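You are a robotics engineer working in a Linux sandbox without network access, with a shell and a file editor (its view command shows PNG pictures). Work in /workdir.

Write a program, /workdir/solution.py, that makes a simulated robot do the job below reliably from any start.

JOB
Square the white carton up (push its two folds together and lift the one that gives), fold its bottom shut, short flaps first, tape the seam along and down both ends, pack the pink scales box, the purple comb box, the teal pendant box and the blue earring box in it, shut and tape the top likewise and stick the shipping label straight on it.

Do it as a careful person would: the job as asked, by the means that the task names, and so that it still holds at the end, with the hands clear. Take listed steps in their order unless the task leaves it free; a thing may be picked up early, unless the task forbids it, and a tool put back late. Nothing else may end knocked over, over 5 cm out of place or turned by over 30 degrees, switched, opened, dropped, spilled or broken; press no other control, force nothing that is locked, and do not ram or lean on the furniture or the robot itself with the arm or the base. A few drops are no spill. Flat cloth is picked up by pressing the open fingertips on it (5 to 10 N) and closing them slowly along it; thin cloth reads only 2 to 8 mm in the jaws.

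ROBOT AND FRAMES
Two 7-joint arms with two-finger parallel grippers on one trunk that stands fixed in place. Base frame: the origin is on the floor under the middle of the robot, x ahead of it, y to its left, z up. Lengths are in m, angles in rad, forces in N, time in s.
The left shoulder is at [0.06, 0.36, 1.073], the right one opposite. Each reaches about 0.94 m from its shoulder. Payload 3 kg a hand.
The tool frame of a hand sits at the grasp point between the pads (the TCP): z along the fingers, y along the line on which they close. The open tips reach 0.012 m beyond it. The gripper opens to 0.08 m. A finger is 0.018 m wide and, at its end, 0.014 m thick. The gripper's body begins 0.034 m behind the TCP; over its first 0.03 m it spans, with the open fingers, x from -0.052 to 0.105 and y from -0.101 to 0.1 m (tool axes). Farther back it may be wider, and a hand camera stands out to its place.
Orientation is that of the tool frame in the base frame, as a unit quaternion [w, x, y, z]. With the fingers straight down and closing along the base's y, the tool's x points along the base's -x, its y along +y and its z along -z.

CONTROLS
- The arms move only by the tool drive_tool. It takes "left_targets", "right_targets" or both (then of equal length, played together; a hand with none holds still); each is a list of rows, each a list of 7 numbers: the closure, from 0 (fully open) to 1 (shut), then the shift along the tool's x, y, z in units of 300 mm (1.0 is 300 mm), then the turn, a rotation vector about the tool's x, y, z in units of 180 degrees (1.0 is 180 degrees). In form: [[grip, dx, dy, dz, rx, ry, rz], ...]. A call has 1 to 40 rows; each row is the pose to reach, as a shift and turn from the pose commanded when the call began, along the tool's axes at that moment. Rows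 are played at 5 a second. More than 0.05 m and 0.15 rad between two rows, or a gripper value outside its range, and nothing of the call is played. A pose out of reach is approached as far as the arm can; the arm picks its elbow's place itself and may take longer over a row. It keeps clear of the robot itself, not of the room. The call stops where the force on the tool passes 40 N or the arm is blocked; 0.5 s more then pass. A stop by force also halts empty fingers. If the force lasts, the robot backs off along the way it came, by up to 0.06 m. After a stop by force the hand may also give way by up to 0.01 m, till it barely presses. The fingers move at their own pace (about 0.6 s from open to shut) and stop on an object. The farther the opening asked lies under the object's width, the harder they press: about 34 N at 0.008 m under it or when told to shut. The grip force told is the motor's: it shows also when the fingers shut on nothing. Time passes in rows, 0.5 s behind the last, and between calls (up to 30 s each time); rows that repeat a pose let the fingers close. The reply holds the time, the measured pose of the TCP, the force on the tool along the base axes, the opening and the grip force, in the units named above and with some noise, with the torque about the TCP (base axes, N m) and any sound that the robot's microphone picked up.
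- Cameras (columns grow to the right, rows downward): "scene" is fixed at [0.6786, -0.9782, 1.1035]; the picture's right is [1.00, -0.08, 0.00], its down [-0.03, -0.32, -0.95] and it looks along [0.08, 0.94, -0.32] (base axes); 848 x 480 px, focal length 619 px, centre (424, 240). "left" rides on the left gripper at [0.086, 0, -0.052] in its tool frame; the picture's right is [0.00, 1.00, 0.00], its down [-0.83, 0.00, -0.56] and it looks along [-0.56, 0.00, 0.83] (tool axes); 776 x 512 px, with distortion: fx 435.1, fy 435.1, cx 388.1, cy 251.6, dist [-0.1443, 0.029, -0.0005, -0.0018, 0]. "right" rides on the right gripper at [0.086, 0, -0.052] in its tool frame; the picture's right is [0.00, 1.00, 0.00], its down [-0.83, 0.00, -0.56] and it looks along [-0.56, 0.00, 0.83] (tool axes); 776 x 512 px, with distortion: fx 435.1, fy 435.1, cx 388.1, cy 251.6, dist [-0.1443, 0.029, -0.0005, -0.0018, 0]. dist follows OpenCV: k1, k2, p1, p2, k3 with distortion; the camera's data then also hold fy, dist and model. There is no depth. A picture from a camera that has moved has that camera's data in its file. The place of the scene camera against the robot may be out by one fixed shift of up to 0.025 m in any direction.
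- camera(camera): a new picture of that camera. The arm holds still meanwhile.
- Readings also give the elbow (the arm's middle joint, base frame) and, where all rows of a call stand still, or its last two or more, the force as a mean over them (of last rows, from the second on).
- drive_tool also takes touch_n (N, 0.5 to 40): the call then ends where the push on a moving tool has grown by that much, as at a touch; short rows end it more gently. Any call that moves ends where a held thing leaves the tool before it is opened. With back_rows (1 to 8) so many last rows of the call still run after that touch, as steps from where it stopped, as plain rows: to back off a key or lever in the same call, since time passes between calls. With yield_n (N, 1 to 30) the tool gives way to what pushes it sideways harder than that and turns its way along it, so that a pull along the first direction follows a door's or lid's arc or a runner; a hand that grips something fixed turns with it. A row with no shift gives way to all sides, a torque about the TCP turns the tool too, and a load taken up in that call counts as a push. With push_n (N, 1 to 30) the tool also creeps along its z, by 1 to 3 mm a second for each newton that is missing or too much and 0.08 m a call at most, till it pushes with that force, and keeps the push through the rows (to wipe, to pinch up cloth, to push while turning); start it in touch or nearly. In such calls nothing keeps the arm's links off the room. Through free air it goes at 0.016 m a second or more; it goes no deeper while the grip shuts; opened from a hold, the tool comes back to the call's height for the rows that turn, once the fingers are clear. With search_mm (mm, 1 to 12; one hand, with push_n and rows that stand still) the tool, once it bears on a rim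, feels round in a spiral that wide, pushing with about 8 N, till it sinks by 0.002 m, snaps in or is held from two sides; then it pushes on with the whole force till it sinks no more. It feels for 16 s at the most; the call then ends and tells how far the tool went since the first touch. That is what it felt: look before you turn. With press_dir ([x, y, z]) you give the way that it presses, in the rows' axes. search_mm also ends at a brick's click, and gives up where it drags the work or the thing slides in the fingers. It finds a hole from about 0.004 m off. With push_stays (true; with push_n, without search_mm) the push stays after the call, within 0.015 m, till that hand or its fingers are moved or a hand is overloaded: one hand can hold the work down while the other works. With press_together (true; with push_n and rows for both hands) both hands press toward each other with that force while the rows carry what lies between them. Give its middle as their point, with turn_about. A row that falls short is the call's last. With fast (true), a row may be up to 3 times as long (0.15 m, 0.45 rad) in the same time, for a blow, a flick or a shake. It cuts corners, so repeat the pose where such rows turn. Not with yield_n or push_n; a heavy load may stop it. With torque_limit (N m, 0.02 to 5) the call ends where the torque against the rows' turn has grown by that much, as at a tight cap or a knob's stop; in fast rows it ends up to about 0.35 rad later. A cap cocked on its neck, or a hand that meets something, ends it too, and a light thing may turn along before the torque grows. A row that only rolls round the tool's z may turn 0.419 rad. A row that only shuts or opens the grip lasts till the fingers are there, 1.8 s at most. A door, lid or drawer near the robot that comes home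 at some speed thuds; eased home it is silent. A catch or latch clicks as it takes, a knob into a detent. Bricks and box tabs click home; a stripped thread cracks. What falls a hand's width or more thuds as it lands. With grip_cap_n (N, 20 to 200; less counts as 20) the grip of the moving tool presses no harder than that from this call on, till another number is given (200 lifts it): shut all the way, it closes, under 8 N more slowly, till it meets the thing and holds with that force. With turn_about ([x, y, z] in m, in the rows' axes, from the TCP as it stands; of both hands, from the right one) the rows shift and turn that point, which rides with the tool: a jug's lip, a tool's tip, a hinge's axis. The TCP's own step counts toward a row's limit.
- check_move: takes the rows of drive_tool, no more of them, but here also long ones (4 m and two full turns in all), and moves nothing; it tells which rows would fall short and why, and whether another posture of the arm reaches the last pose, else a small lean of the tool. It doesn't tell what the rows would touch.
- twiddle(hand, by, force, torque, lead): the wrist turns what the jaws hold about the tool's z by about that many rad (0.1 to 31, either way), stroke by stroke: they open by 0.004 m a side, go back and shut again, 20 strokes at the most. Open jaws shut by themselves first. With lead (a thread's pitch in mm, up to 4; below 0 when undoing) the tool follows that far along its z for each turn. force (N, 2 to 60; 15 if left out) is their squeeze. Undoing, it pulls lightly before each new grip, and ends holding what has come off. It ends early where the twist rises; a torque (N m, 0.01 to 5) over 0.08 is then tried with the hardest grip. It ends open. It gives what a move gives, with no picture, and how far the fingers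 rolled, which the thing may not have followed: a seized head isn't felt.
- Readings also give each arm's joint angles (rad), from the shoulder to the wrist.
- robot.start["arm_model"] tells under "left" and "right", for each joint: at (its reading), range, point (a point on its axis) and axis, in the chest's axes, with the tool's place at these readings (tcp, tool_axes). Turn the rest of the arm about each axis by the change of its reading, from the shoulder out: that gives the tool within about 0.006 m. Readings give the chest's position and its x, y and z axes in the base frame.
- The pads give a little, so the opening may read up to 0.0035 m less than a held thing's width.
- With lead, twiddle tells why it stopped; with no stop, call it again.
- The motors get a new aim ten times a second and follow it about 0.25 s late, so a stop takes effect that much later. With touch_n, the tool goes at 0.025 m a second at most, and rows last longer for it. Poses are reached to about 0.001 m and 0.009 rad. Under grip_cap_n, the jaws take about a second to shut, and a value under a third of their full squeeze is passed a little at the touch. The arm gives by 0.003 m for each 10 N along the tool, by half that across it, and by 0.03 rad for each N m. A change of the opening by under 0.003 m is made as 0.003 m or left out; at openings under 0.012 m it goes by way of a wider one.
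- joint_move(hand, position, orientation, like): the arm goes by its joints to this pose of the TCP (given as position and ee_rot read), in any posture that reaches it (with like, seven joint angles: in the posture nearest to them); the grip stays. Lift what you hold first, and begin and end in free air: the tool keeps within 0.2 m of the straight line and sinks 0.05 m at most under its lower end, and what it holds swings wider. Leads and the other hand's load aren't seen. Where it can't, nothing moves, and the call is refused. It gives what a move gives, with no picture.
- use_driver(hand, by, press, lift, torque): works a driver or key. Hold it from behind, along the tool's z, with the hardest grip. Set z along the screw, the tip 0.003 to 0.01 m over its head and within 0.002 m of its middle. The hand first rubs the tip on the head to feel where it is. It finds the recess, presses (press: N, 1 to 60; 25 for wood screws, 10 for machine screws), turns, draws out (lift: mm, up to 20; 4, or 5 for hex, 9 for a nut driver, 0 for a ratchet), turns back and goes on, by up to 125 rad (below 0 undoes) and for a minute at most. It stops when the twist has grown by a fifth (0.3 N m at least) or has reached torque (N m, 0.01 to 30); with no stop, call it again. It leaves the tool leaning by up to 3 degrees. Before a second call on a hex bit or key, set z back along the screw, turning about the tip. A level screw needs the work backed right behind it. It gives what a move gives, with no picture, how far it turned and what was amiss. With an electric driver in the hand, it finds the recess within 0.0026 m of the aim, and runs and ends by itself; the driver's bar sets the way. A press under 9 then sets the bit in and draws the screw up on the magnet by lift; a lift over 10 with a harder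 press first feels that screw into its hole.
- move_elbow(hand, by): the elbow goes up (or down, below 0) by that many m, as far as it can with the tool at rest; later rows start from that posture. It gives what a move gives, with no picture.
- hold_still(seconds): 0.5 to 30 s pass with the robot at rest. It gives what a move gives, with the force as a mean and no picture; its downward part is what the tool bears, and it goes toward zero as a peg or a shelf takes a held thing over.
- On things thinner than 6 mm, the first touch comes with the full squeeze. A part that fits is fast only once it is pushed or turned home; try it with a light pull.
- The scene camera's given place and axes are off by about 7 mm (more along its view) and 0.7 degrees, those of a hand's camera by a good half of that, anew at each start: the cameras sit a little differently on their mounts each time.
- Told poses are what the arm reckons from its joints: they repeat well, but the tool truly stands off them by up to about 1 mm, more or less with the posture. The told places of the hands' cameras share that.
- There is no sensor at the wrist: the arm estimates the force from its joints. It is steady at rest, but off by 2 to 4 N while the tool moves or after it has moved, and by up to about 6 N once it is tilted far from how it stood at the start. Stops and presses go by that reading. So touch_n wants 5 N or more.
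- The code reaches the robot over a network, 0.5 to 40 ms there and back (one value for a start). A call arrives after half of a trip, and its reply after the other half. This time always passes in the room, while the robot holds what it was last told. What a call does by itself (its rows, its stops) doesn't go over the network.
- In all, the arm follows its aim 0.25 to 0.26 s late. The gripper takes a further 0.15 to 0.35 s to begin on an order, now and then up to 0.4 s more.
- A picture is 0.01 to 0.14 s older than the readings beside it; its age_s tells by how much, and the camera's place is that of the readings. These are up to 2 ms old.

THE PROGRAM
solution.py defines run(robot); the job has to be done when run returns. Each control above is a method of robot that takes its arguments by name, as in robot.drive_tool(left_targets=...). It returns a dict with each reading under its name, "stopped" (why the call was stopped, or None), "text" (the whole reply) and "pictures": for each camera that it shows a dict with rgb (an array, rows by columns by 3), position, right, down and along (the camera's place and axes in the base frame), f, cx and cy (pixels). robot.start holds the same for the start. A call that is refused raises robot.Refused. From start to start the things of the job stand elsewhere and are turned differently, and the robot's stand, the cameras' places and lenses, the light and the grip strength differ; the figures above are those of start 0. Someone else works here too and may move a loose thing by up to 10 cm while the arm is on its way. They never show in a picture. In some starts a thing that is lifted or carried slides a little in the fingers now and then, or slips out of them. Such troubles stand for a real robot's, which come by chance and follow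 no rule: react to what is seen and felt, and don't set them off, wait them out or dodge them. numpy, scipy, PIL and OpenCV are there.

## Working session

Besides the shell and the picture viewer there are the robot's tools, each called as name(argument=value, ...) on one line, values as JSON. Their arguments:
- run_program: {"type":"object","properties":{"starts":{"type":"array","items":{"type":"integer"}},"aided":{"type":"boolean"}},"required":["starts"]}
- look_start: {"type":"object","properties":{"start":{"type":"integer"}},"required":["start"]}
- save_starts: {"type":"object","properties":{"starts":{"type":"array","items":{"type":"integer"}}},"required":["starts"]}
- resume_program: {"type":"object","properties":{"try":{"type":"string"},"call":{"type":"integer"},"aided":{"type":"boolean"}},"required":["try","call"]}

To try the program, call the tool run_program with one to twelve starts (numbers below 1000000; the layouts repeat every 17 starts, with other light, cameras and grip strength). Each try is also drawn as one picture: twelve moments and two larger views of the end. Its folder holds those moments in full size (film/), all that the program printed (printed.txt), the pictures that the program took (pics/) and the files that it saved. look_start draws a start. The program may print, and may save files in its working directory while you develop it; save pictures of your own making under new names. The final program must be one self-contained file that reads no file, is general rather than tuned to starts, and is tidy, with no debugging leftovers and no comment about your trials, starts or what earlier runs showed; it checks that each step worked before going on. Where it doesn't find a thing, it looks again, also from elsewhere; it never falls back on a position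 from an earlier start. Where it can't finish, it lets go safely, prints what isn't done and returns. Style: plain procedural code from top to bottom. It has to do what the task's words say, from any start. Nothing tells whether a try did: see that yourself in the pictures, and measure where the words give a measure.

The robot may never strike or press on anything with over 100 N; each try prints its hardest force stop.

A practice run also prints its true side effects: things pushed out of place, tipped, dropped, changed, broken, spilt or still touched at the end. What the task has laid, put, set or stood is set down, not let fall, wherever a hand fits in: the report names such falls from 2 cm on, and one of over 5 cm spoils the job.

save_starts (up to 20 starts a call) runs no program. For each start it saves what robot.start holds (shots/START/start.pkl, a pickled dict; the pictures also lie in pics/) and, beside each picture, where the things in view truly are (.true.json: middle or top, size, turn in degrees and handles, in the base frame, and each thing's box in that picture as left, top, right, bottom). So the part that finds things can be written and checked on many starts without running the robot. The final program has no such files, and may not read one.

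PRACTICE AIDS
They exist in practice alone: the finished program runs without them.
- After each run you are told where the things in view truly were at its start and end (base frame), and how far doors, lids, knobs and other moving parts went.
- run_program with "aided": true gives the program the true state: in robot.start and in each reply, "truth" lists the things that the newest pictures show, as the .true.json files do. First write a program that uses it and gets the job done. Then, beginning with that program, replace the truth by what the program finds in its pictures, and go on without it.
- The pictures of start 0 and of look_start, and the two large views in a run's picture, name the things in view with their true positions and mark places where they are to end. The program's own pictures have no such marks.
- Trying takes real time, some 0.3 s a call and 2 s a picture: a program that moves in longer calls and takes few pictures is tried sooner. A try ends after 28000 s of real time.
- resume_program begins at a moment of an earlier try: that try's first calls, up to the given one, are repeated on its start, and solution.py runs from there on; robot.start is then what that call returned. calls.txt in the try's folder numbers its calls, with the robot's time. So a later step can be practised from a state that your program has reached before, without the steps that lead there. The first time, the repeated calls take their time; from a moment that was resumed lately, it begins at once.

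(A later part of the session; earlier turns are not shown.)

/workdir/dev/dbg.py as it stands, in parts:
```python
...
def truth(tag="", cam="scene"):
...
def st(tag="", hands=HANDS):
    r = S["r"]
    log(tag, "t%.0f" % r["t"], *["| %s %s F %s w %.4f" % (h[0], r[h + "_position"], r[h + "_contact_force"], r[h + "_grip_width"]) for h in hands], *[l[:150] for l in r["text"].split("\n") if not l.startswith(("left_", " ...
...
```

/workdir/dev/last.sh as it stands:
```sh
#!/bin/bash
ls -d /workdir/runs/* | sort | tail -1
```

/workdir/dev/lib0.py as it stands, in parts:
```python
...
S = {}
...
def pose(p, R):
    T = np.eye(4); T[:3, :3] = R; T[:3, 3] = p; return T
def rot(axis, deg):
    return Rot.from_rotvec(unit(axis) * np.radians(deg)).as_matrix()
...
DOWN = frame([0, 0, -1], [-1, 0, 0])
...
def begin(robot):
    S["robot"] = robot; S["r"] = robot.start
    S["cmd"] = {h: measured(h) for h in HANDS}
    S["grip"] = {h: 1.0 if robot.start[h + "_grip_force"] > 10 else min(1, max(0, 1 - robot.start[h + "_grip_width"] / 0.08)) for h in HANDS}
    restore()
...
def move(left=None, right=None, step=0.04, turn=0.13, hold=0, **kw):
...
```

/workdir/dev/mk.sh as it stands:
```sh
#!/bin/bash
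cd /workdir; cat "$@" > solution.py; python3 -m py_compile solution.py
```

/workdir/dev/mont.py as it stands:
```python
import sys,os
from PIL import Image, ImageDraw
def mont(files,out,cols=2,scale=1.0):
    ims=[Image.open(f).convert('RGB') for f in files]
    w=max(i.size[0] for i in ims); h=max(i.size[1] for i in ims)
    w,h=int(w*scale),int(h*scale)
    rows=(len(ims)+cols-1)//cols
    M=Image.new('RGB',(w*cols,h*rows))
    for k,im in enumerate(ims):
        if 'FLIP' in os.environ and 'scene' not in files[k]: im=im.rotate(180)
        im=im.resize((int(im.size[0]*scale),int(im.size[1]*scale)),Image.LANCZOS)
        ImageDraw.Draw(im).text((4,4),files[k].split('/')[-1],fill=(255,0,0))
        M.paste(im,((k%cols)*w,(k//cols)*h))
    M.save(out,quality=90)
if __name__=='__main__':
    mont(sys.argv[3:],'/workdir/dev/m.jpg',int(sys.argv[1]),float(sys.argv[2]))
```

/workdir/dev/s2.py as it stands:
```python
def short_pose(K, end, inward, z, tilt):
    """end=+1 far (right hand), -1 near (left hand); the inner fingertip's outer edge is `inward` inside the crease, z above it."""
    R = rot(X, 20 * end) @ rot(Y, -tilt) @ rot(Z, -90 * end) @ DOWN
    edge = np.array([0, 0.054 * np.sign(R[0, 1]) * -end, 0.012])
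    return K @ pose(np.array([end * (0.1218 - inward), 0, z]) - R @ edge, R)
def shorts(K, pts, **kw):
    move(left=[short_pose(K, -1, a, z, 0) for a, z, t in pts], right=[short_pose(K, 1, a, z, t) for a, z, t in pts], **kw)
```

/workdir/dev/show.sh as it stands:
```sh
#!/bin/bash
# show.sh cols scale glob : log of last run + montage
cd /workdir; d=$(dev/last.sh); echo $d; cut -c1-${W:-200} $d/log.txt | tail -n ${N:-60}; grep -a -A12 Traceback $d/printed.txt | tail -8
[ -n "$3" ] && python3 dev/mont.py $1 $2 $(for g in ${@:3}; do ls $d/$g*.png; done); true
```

```bash
cd /workdir && N=27 W=170 dev/show.sh 2 0.6 v00[2345]; tail -n 4 $(dev/last.sh)/calls.txt | tr '\n' ';'
```

```text
/workdir/runs/021_start9
restored 100.6 100.6
z -0.008 t103 | l [0.5136, -0.1378, 0.9363] F [2.4, 4.2, 8.4] w 0.0799 | r [0.7752, -0.15, 0.9388] F [-2.7, -2.4, 7.4] w 0.0799
  #1 z [0.651, -0.057, 0.876] yaw 179.0 tilt 90 Bb=-1.5 fb=-1.5 ft=0.6 lb=99.5 lw=87.7 rb=94.0 
z -0.018 t105 | l [0.5117, -0.1379, 0.9238] F [-0.2, 2.2, 7.1] w 0.0799 | r [0.777, -0.1502, 0.93] F [0.3, -1.7, 8.7] w 0.0799
  #2 z [0.651, -0.057, 0.876] yaw 179.0 tilt 90 Bb=-1.5 fb=-1.5 ft=0.6 lb=116.5 lw=87.7 rb=118.4 
z -0.028 t107 | l [0.5119, -0.1384, 0.9127] F [2.3, 1.5, 4.9] w 0.0799 | r [0.7756, -0.1493, 0.9185] F [-1.3, 0.4, 5.9] w 0.0799
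  #3 z [0.651, -0.057, 0.876] yaw 179.0 tilt 90 Bb=-1.5 fb=-1.5 ft=0.6 lb=131.0 lw=87.7 rb=134.0 
z -0.036 t109 | l [0.512, -0.1384, 0.904] F [1.8, -0.2, 3.4] w 0.0799 | r [0.7756, -0.1489, 0.9099] F [-2.0, -0.1, 5.7] w 0.0799
  #4 z [0.651, -0.057, 0.876] yaw 179.0 tilt 90 Bb=-1.7 fb=-1.5 ft=0.6 lb=139.4 lw=87.7 rb=142.6 
up t114 | l [0.5103, -0.1384, 1.0377] F [-0.2, 1.0, -0.2] w 0.0799 | r [0.7761, -0.151, 1.0461] F [0.0, 0.1, 1.4] w 0.0799
  #5 up [0.649, -0.057, 0.876] yaw 179.0 tilt 90 Bb=-1.5 fb=-1.5 ft=0.6 lb=77.2 lw=88.1 rb=78.9 
67 108.6 s drive_tool;68 108.6 s camera;69 114.4 s drive_tool;70 114.4 s camera;
```

View /workdir/dev/m.jpg

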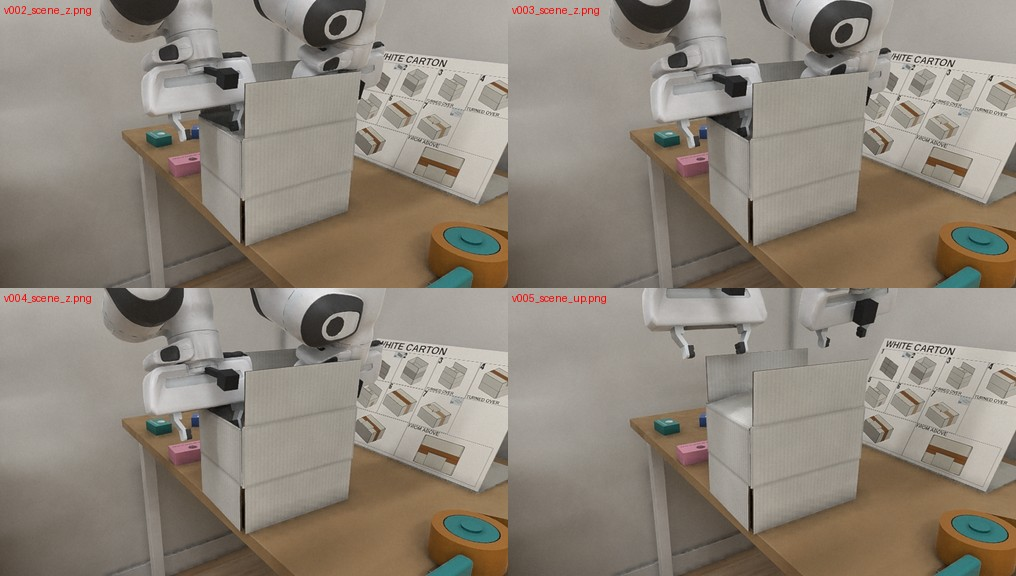

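```bash
cd /workdir && cat >> dev/s2.py <<'E'
def long_pose(K, side, phi, r, tilt, dx, off=0.0):
    a = np.radians(phi); n = 0.0018 + 0.009 + off
    R = rot(X, -side * tilt) @ rot(Z, side * 90) @ DOWN
    p = np.array([dx, side * (0.0868 - r * np.sin(a) + n * np.cos(a)), 0.0035 + r * np.cos(a) + n * np.sin(a)])
    return K @ pose(p - R @ [0, 0, 0.005], R)
def longs(K, pts, **kw):
    move(left=[long_pose(K, 1, p, r, t, -0.025, o) for p, r, t, o in pts], right=[long_pose(K, -1, p, r, t, 0.025, o) for p, r, t, o in pts], **kw)
E
cat > dev/p.py <<'E'
def run(robot):
    begin(robot)
    K = pose([0.645, -0.143, 0.9265], np.eye(3))
    move(left=K @ pose([-0.15, 0.14, 0.13], rot(X, -40) @ rot(Z, 90) @ DOWN), right=K @ pose([0.10, -0.14, 0.13], rot(X, 40) @ rot(Z, -90) @ DOWN))
    longs(K, [(0, 0.065, 65, 0.03), (0, 0.065, 65, 0.008)], hold=3); st("0"); truth("0")
    longs(K, [(p, 0.065 - p * 0.0001, 65, 0) for p in np.linspace(0, 45, 12)], hold=3); st("45"); truth("45")
    longs(K, [(p, 0.065 - p * 0.0001, 65 - (p - 45) * 0.1, 0) for p in np.linspace(45, 85, 12)], hold=3); st("85"); truth("85")
    for p in (90, 95, 100, 105):
        longs(K, [(p, 0.056, 60, 0)], hold=3, step=0.002, touch_n=15); st("%d" % p); truth("%d" % p)
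        if S["r"]["stopped"]: break
    longs(K, [(p, 0.065 - p * 0.0001, 62, 0.003) for p in np.linspace(90, 30, 12)], hold=3); st("back"); truth("back")
E
dev/mk.sh dev/lib0.py dev/dbg.py dev/s1.py dev/s2.py dev/p.py
```

```text
(no output)
```

resume_program(try="021_start9", call=69, aided=true)

```text
start 9: the program ran to its end; ended at 126 s after 11 calls; force stops 3, the hardest at 54 N; side effects: parcel back bottom is still touched; parcel front bottom is still touched; picture: runs/022_start9/film.png
truly, at the start (base frame, m): white carton middle [0.725, -0.065, 0.742], turned -90.0 degrees; pink scales box middle [0.586, 0.123, 0.756], turned 176.0 degrees; white carton inside top [0.68, -0.065, 0.828], turned -90.0 degrees; purple comb box middle [0.718, 0.169, 0.752], turned 80.0 degrees; teal pendant box middle [0.59, 0.364, 0.754], turned -85.0 degrees; blue earring box middle [0.723, 0.354, 0.755], turned 147.0 degrees; shipping label middle [0.83, 0.17, 0.815], turned -90.0 degrees; white carton back bottom flap middle [0.631, -0.235, 0.752], turned to 0.0 degrees (shut 90.0, open 0.0); white carton right bottom flap middle [0.635, -0.27, 0.745], turned to -0.0 degrees (shut 90.0, open 0.0); white carton front bottom flap middle [0.631, -0.065, 0.742], turned to 0.0 degrees (shut 90.0, open 0.0); white carton left bottom flap middle [0.635, -0.03, 0.749], turned to 0.0 degrees (shut 90.0, open 0.0); white carton back wall middle [0.725, -0.235, 0.752], turned to 178.0 degrees (shut 90.0, open 0.0); white carton right wall middle [0.725, -0.271, 0.745], turned to 2.0 degrees (shut 90.0, open 0.0); white carton left wall middle [0.725, -0.03, 0.749], turned to 2.0 degrees (shut 90.0, open 0.0); white carton back top flap middle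 [0.819, -0.235, 0.752], turned to 0.0 degrees (shut 90.0, open 0.0); white carton right top flap middle [0.815, -0.27, 0.745], turned to -0.0 degrees (shut 90.0, open 0.0)
truly, at the end (base frame, m): white carton middle [0.641, -0.06, 0.876], turned -178.0 degrees; pink scales box middle [0.586, 0.123, 0.756], turned 176.0 degrees; white carton inside top [0.643, -0.146, 0.921], turned -178.0 degrees; teal pendant box middle [0.59, 0.364, 0.754], turned -85.0 degrees; blue earring box middle [0.723, 0.354, 0.755], turned 147.0 degrees; shipping label middle [0.83, 0.17, 0.815], turned -90.0 degrees; white carton front bottom flap middle [0.641, -0.067, 0.97], turned to 9.7 degrees (shut 90.0, open 0.0); white carton back bottom flap middle [0.645, -0.225, 0.97], turned to 10.7 degrees (shut 90.0, open 0.0); white carton back wall middle [0.645, -0.233, 0.876], turned to 90.2 degrees (shut 90.0, open 0.0); white carton left bottom flap middle [0.723, -0.144, 0.933], turned to 77.2 degrees (shut 90.0, open 0.0); white carton right bottom flap middle [0.563, -0.149, 0.932], turned to 78.8 degrees (shut 90.0, open 0.0); white carton left wall middle [0.765, -0.143, 0.876], turned to 89.8 degrees (shut 90.0, open 0.0); white carton right wall middle [0.521, -0.15, 0.876], turned to 89.8 degrees (shut 90.0, open 0.0); white carton front top flap middle [0.641, -0.06, 0.783], turned to 0.7 degrees (shut 90.0, open 0.0); white carton back top flap middle [0.645, -0.232, 0.783], turned to 1.2 degrees (shut 90.0, open 0.0); white carton left top flap middle [0.765, -0.143, 0.787], turned to 0.1 degrees (shut 90.0, open 0.0)
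truly, parts that move: white carton back bottom flap turns from 90 (shut) to 0 (open) degrees: 0 at the start, -2.1 to 11.6 on the way, 10.7 at the end; white carton right bottom flap turns from 90 (shut) to 0 (open) degrees: -0 at the start, -0 to 142.6 on the way, 78.8 at the end; white carton front bottom flap turns from 90 (shut) to 0 (open) degrees: 0 at the start, -2.3 to 11 on the way, 9.7 at the end; white carton left bottom flap turns from 90 (shut) to 0 (open) degrees: 0 at the start, 0 to 139.4 on the way, 77.2 at the end; white carton back wall turns from 90 (shut) to 0 (open) degrees: 178 at the start, 90.1 to 178 on the way, 90.2 at the end; white carton right wall turns from 90 (shut) to 0 (open) degrees: 2 at the start, 2 to 89.9 on the way, 89.8 at the end; white carton left wall turns from 90 (shut) to 0 (open) degrees: 2 at the start, 2 to 89.9 on the way, 89.8 at the end; white carton back top flap turns from 90 (shut) to 0 (open) degrees: 0 at the start, 0 to 1.2 on the way, 1.2 at the end
```

```bash
cd /workdir && N=27 W=170 dev/show.sh 2 0.6 v00[2348]; tail -n 4 $(dev/last.sh)/calls.txt | tr '\n' ';'
```

```text
/workdir/runs/022_start9
restored 114.4 114.4
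0 t120 | l [0.62, -0.0328, 0.9972] F [-1.4, 2.8, 0.2] w 0.0799 | r [0.6704, -0.2531, 0.9964] F [0.0, -0.8, 0.7] w 0.0799
  #1 0 [0.649, -0.057, 0.876] yaw 179.0 tilt 90 Bb=-1.5 fb=-1.5 ft=0.6 lb=77.2 lw=88.1 rb=78.9 
   STOP ['stopped in row 10 (left hand): the force on the tool passed its limit at 40 N (the readings are from after the stop); the commanded pose is now the measured one
45 t122 | l [0.6281, -0.0546, 0.9931] F [-2.5, 7.7, 0.3] w 0.0799 | r [0.6733, -0.2344, 0.9932] F [0.6, -5.5, 2.1] w 0.0799 stops so far: 1, the hardest at 40 N stopped i
  #2 45 [0.64, -0.058, 0.876] yaw -179.0 tilt 90 Bb=11.1 Bt=1.1 fb=11.0 lb=77.5 lw=89.9 rb=78.8 
   STOP ['stopped in row 2 (left hand): the force on the tool passed its limit at 48 N (the readings are from after the stop); the commanded pose is now the measured one'
85 t123 | l [0.6332, -0.0526, 0.9886] F [-0.8, 9.2, 1.5] w 0.0799 | r [0.6766, -0.2342, 0.9908] F [0.7, -6.5, 3.1] w 0.0799 stops so far: 2, the hardest at 48 N stopped i
  #3 85 [0.642, -0.058, 0.876] yaw -179.0 tilt 90 Bb=11.6 fb=10.3 ft=1.8 lb=77.3 lw=89.8 rb=78.8 
90 t125 | l [0.635, -0.0527, 0.9838] F [-2.0, 6.8, 1.1] w 0.0799 | r [0.6764, -0.2373, 0.9853] F [0.4, -5.9, 1.3] w 0.0799 stops so far: 2, the hardest at 48 N stopped in
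  #4 90 [0.641, -0.059, 0.876] yaw -179.0 tilt 90 Bb=10.6 Bt=1.1 fb=10.1 ft=1.0 lb=77.3 lw=89.8 rb=78.8 
   STOP ['stopped in row 2 (left hand): the force on the tool passed its limit at 54 N (the readings are from after the stop); the commanded pose is now the measured one'
back t126 | l [0.639, -0.0509, 0.9716] F [-1.1, 7.6, 1.4] w 0.0799 | r [0.6779, -0.24, 0.9753] F [0.6, -5.8, 1.8] w 0.0799 stops so far: 3, the hardest at 54 N stopped in
  #5 back [0.641, -0.06, 0.876] yaw -178.0 tilt 90 Bb=10.7 Bt=1.2 fb=9.7 ft=0.7 lb=77.2 lw=89.8 rb=78.8 
77 125.3 s drive_tool;78 125.4 s camera;79 126.3 s drive_tool;80 126.3 s camera;
```

View /workdir/dev/m.jpg

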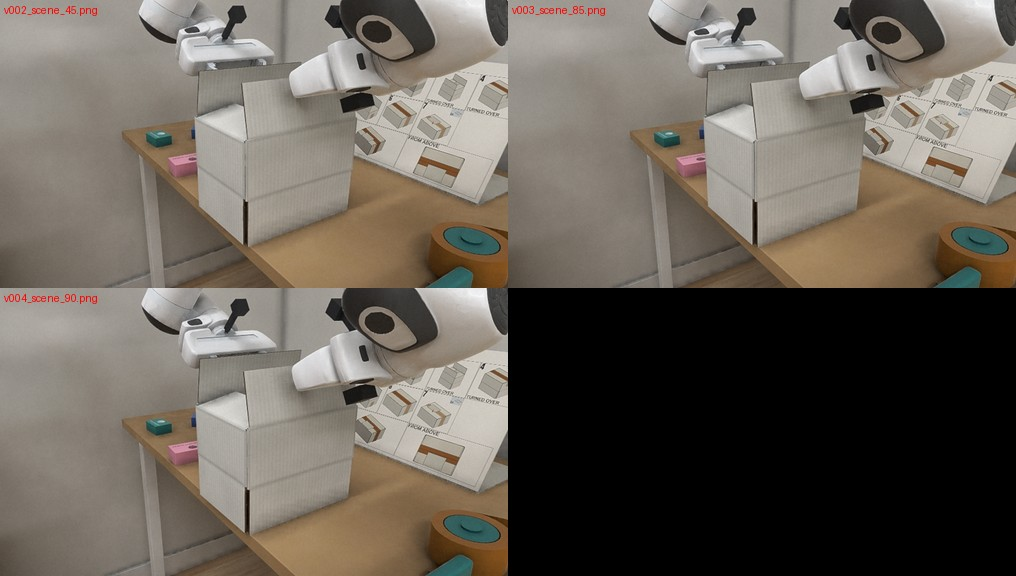

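```bash
cd /workdir
cat > dev/p.py <<'E'
def run(robot):
    begin(robot)
    K = pose([0.645, -0.143, 0.9265], np.eye(3))
    for a in (0.036, 0.031, 0.027):
        shorts(K, [(a, -0.037, 6)], step=0.002, hold=3, touch_n=20); st("a %.3f" % a); truth("z")
    shorts(K, [(0.042, -0.025, 6), (0.042, 0.10, 10)], step=0.006, hold=3); st("up"); truth("up")
    move(left=K @ pose([-0.15, 0.14, 0.13], rot(X, -40) @ rot(Z, 90) @ DOWN), right=K @ pose([0.10, -0.14, 0.13], rot(X, 40) @ rot(Z, -90) @ DOWN))
    longs(K, [(0, 0.065, 65, 0.03), (0, 0.065, 65, 0.008)], hold=3); st("0")
    longs(K, [(p, 0.065 - p * 0.0001, 65, 0) for p in np.linspace(0, 45, 12)], hold=3, touch_n=20); st("45"); truth("45")
    if S["r"]["stopped"]: return
    longs(K, [(p, 0.065 - p * 0.0001, 65 - (p - 45) * 0.1, 0) for p in np.linspace(45, 85, 12)], hold=3, touch_n=20); st("85"); truth("85")
    for p in (90, 95, 100, 105):
        longs(K, [(p, 0.056, 60, 0)], hold=3, step=0.002, touch_n=15); st("%d" % p); truth("%d" % p)
        if S["r"]["stopped"]: break
    longs(K, [(p, 0.065 - p * 0.0001, 62, 0.003) for p in np.linspace(90, 30, 12)], hold=3); st("back"); truth("back")
E
sed -i 's/0.0035 + r \* np.cos(a)/0.001 + r * np.cos(a)/' dev/s2.py; dev/mk.sh dev/lib0.py dev/dbg.py dev/s1.py dev/s2.py dev/p.py
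```

```text
(no output)
```

resume_program(try="021_start9", call=67, aided=true)

```text
start 9: the program ran to its end; ended at 143 s after 24 calls; force stops 0; side effects: none; picture: runs/023_start9/film.png
truly, at the start (base frame, m): white carton middle [0.725, -0.065, 0.742], turned -90.0 degrees; pink scales box middle [0.586, 0.123, 0.756], turned 176.0 degrees; white carton inside top [0.68, -0.065, 0.828], turned -90.0 degrees; purple comb box middle [0.718, 0.169, 0.752], turned 80.0 degrees; teal pendant box middle [0.59, 0.364, 0.754], turned -85.0 degrees; blue earring box middle [0.723, 0.354, 0.755], turned 147.0 degrees; shipping label middle [0.83, 0.17, 0.815], turned -90.0 degrees; white carton back bottom flap middle [0.631, -0.235, 0.752], turned to 0.0 degrees (shut 90.0, open 0.0); white carton right bottom flap middle [0.635, -0.27, 0.745], turned to -0.0 degrees (shut 90.0, open 0.0); white carton front bottom flap middle [0.631, -0.065, 0.742], turned to 0.0 degrees (shut 90.0, open 0.0); white carton left bottom flap middle [0.635, -0.03, 0.749], turned to 0.0 degrees (shut 90.0, open 0.0); white carton back wall middle [0.725, -0.235, 0.752], turned to 178.0 degrees (shut 90.0, open 0.0); white carton right wall middle [0.725, -0.271, 0.745], turned to 2.0 degrees (shut 90.0, open 0.0); white carton left wall middle [0.725, -0.03, 0.749], turned to 2.0 degrees (shut 90.0, open 0.0); white carton back top flap middle [0.819, -0.235, 0.752], turned to 0.0 degrees (shut 90.0, open 0.0); white carton right top flap middle [0.815, -0.27, 0.745], turned to -0.0 degrees (shut 90.0, open 0.0)
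truly, at the end (base frame, m): white carton middle [0.641, -0.057, 0.876], turned -179.0 degrees; pink scales box middle [0.586, 0.123, 0.756], turned 176.0 degrees; white carton inside top [0.642, -0.144, 0.921], turned -179.0 degrees; purple comb box middle [0.718, 0.169, 0.752], turned 80.0 degrees; teal pendant box middle [0.59, 0.364, 0.754], turned -85.0 degrees; blue earring box middle [0.723, 0.354, 0.755], turned 147.0 degrees; shipping label middle [0.83, 0.17, 0.815], turned -90.0 degrees; white carton back bottom flap middle [0.646, -0.197, 0.953], turned to 52.8 degrees (shut 90.0, open 0.0); white carton front bottom flap middle [0.641, -0.092, 0.953], turned to 52.6 degrees (shut 90.0, open 0.0); white carton left bottom flap middle [0.723, -0.144, 0.921], turned to 92.8 degrees (shut 90.0, open 0.0); white carton right bottom flap middle [0.565, -0.144, 0.921], turned to 92.8 degrees (shut 90.0, open 0.0); white carton back wall middle [0.647, -0.231, 0.876], turned to 88.9 degrees (shut 90.0, open 0.0); white carton left wall middle [0.766, -0.143, 0.876], turned to 91.1 degrees (shut 90.0, open 0.0); white carton right wall middle [0.522, -0.146, 0.876], turned to 91.1 degrees (shut 90.0, open 0.0); white carton back top flap middle [0.647, -0.231, 0.783], turned to 0.4 degrees (shut 90.0, open 0.0); white carton front top flap middle [0.641, -0.058, 0.783], turned to 0.5 degrees (shut 90.0, open 0.0)
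truly, parts that move: white carton back bottom flap turns from 90 (shut) to 0 (open) degrees: 0 at the start, -2.1 to 90.9 on the way, 52.8 at the end; white carton right bottom flap turns from 90 (shut) to 0 (open) degrees: -0 at the start, -0 to 159.7 on the way, 92.8 at the end; white carton front bottom flap turns from 90 (shut) to 0 (open) degrees: 0 at the start, -2.3 to 90.8 on the way, 52.6 at the end; white carton left bottom flap turns from 90 (shut) to 0 (open) degrees: 0 at the start, 0 to 160.3 on the way, 92.8 at the end; white carton back wall turns from 90 (shut) to 0 (open) degrees: 178 at the start, 88.2 to 178 on the way, 88.9 at the end; white carton right wall turns from 90 (shut) to 0 (open) degrees: 2 at the start, 2 to 91.8 on the way, 91.1 at the end; white carton left wall turns from 90 (shut) to 0 (open) degrees: 2 at the start, 2 to 91.8 on the way, 91.1 at the end; white carton back top flap turns from 90 (shut) to 0 (open) degrees: 0 at the start, 0 to 0.4 on the way, 0.4 at the end
```

```bash
cd /workdir && N=27 W=170 dev/show.sh 3 0.5 v00[3-7] v01; tail -n 4 $(dev/last.sh)/calls.txt | tr '\n' ';'
```

```text
/workdir/runs/023_start9
restored 108.6 108.6
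a 0.036 t110 | l [0.5073, -0.138, 0.902] F [4.1, 0.8, -0.9] w 0.0799 | r [0.7815, -0.148, 0.9052] F [-3.8, -0.8, 3.1] w 0.0799
  #1 z [0.65, -0.056, 0.876] yaw 179.0 tilt 90 Bb=-1.5 fb=-1.5 ft=0.7 lb=147.9 lw=88.0 rb=148.9 
a 0.031 t112 | l [0.5018, -0.138, 0.9011] F [3.8, 0.7, -0.5] w 0.0799 | r [0.7856, -0.1477, 0.9042] F [-4.1, 0.6, 1.2] w 0.0799
  #2 z [0.647, -0.056, 0.877] yaw 179.0 tilt 90 Bb=-1.5 fb=-1.5 ft=0.7 lb=154.3 lw=88.8 rb=154.7 
a 0.027 t114 | l [0.4977, -0.1379, 0.9014] F [3.9, 1.0, 1.2] w 0.0799 | r [0.7904, -0.1481, 0.904] F [-3.8, 0.6, 0.8] w 0.0799
  #3 z [0.642, -0.056, 0.878] yaw 180.0 tilt 90 Bb=-1.5 fb=-1.5 ft=0.7 lb=160.3 lw=91.8 rb=159.7 
up t120 | l [0.5107, -0.1391, 1.0376] F [-0.1, 1.6, -1.3] w 0.0799 | r [0.7767, -0.1505, 1.0458] F [1.1, -1.2, 1.0] w 0.0799
  #4 up [0.64, -0.057, 0.876] yaw -180.0 tilt 90 Bb=-1.5 fb=-1.4 ft=0.7 lb=92.9 lw=91.6 rb=92.9 
0 t124 | l [0.6196, -0.0327, 0.9944] F [-1.6, 3.6, -0.7] w 0.0799 | r [0.6697, -0.2533, 0.9935] F [0.1, -2.0, 1.1] w 0.0799
45 t128 | l [0.6203, -0.0842, 0.9817] F [-1.2, 9.0, 4.3] w 0.0799 | r [0.6714, -0.2025, 0.9811] F [0.6, -6.5, 4.5] w 0.0799
  #5 45 [0.64, -0.057, 0.876] yaw -180.0 tilt 90 Bb=42.7 fb=41.7 ft=0.6 lb=92.8 lw=91.6 rb=92.8 
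85 t132 | l [0.6188, -0.1076, 0.9481] F [-0.2, 4.2, 5.3] w 0.0799 | r [0.6701, -0.1783, 0.947] F [-0.6, -0.5, 4.3] w 0.0799
  #6 85 [0.64, -0.057, 0.876] yaw -179.0 tilt 90 Bb=85.5 fb=84.1 ft=0.6 lb=92.8 lw=91.3 rb=92.8 
90 t134 | l [0.6194, -0.1078, 0.9433] F [-2.2, 2.7, 3.9] w 0.0799 | r [0.6698, -0.1776, 0.9423] F [-0.5, 0.3, 5.1] w 0.0799
  #7 90 [0.64, -0.057, 0.876] yaw -179.0 tilt 90 Bb=90.4 fb=89.0 ft=0.6 lb=92.8 lw=91.3 rb=92.8 
95 t135 | l [0.6191, -0.1088, 0.9417] F [-1.9, 3.3, 11.6] w 0.0799 | r [0.6703, -0.1765, 0.9421] F [-0.8, 0.4, 13.2] w 0.0799
  #8 95 [0.64, -0.057, 0.876] yaw -179.0 tilt 90 Bb=90.4 fb=90.4 ft=0.6 lb=92.8 lw=91.3 rb=92.8 
100 t137 | l [0.6198, -0.1101, 0.9416] F [-1.3, 4.7, 21.4] w 0.0799 | r [0.671, -0.1768, 0.9415] F [-0.9, 0.3, 23.6] w 0.0799
  #9 100 [0.64, -0.057, 0.876] yaw -179.0 tilt 90 Bb=90.5 fb=90.5 ft=0.6 lb=95.7 lw=91.3 rb=95.3 
105 t139 | l [0.6195, -0.1101, 0.9412] F [-2.2, 4.0, 30.9] w 0.0799 | r [0.6718, -0.1761, 0.9407] F [-1.4, 0.6, 34.4] w 0.0799
  #10 105 [0.64, -0.057, 0.876] yaw -179.0 tilt 90 Bb=90.9 fb=90.8 ft=0.6 lb=107.3 lw=91.3 rb=103.3 
back t142 | l [0.6196, -0.0706, 0.9905] F [-1.1, 2.7, -0.8] w 0.0799 | r [0.6699, -0.215, 0.9902] F [0.4, 0.0, -0.1] w 0.0799
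  #11 back [0.641, -0.057, 0.876] yaw -179.0 tilt 90 Bb=52.8 fb=52.6 ft=0.5 lb=92.8 lw=91.1 rb=92.8 
88 138.9 s drive_tool;89 138.9 s camera;90 142.5 s drive_tool;91 142.6 s camera;
```

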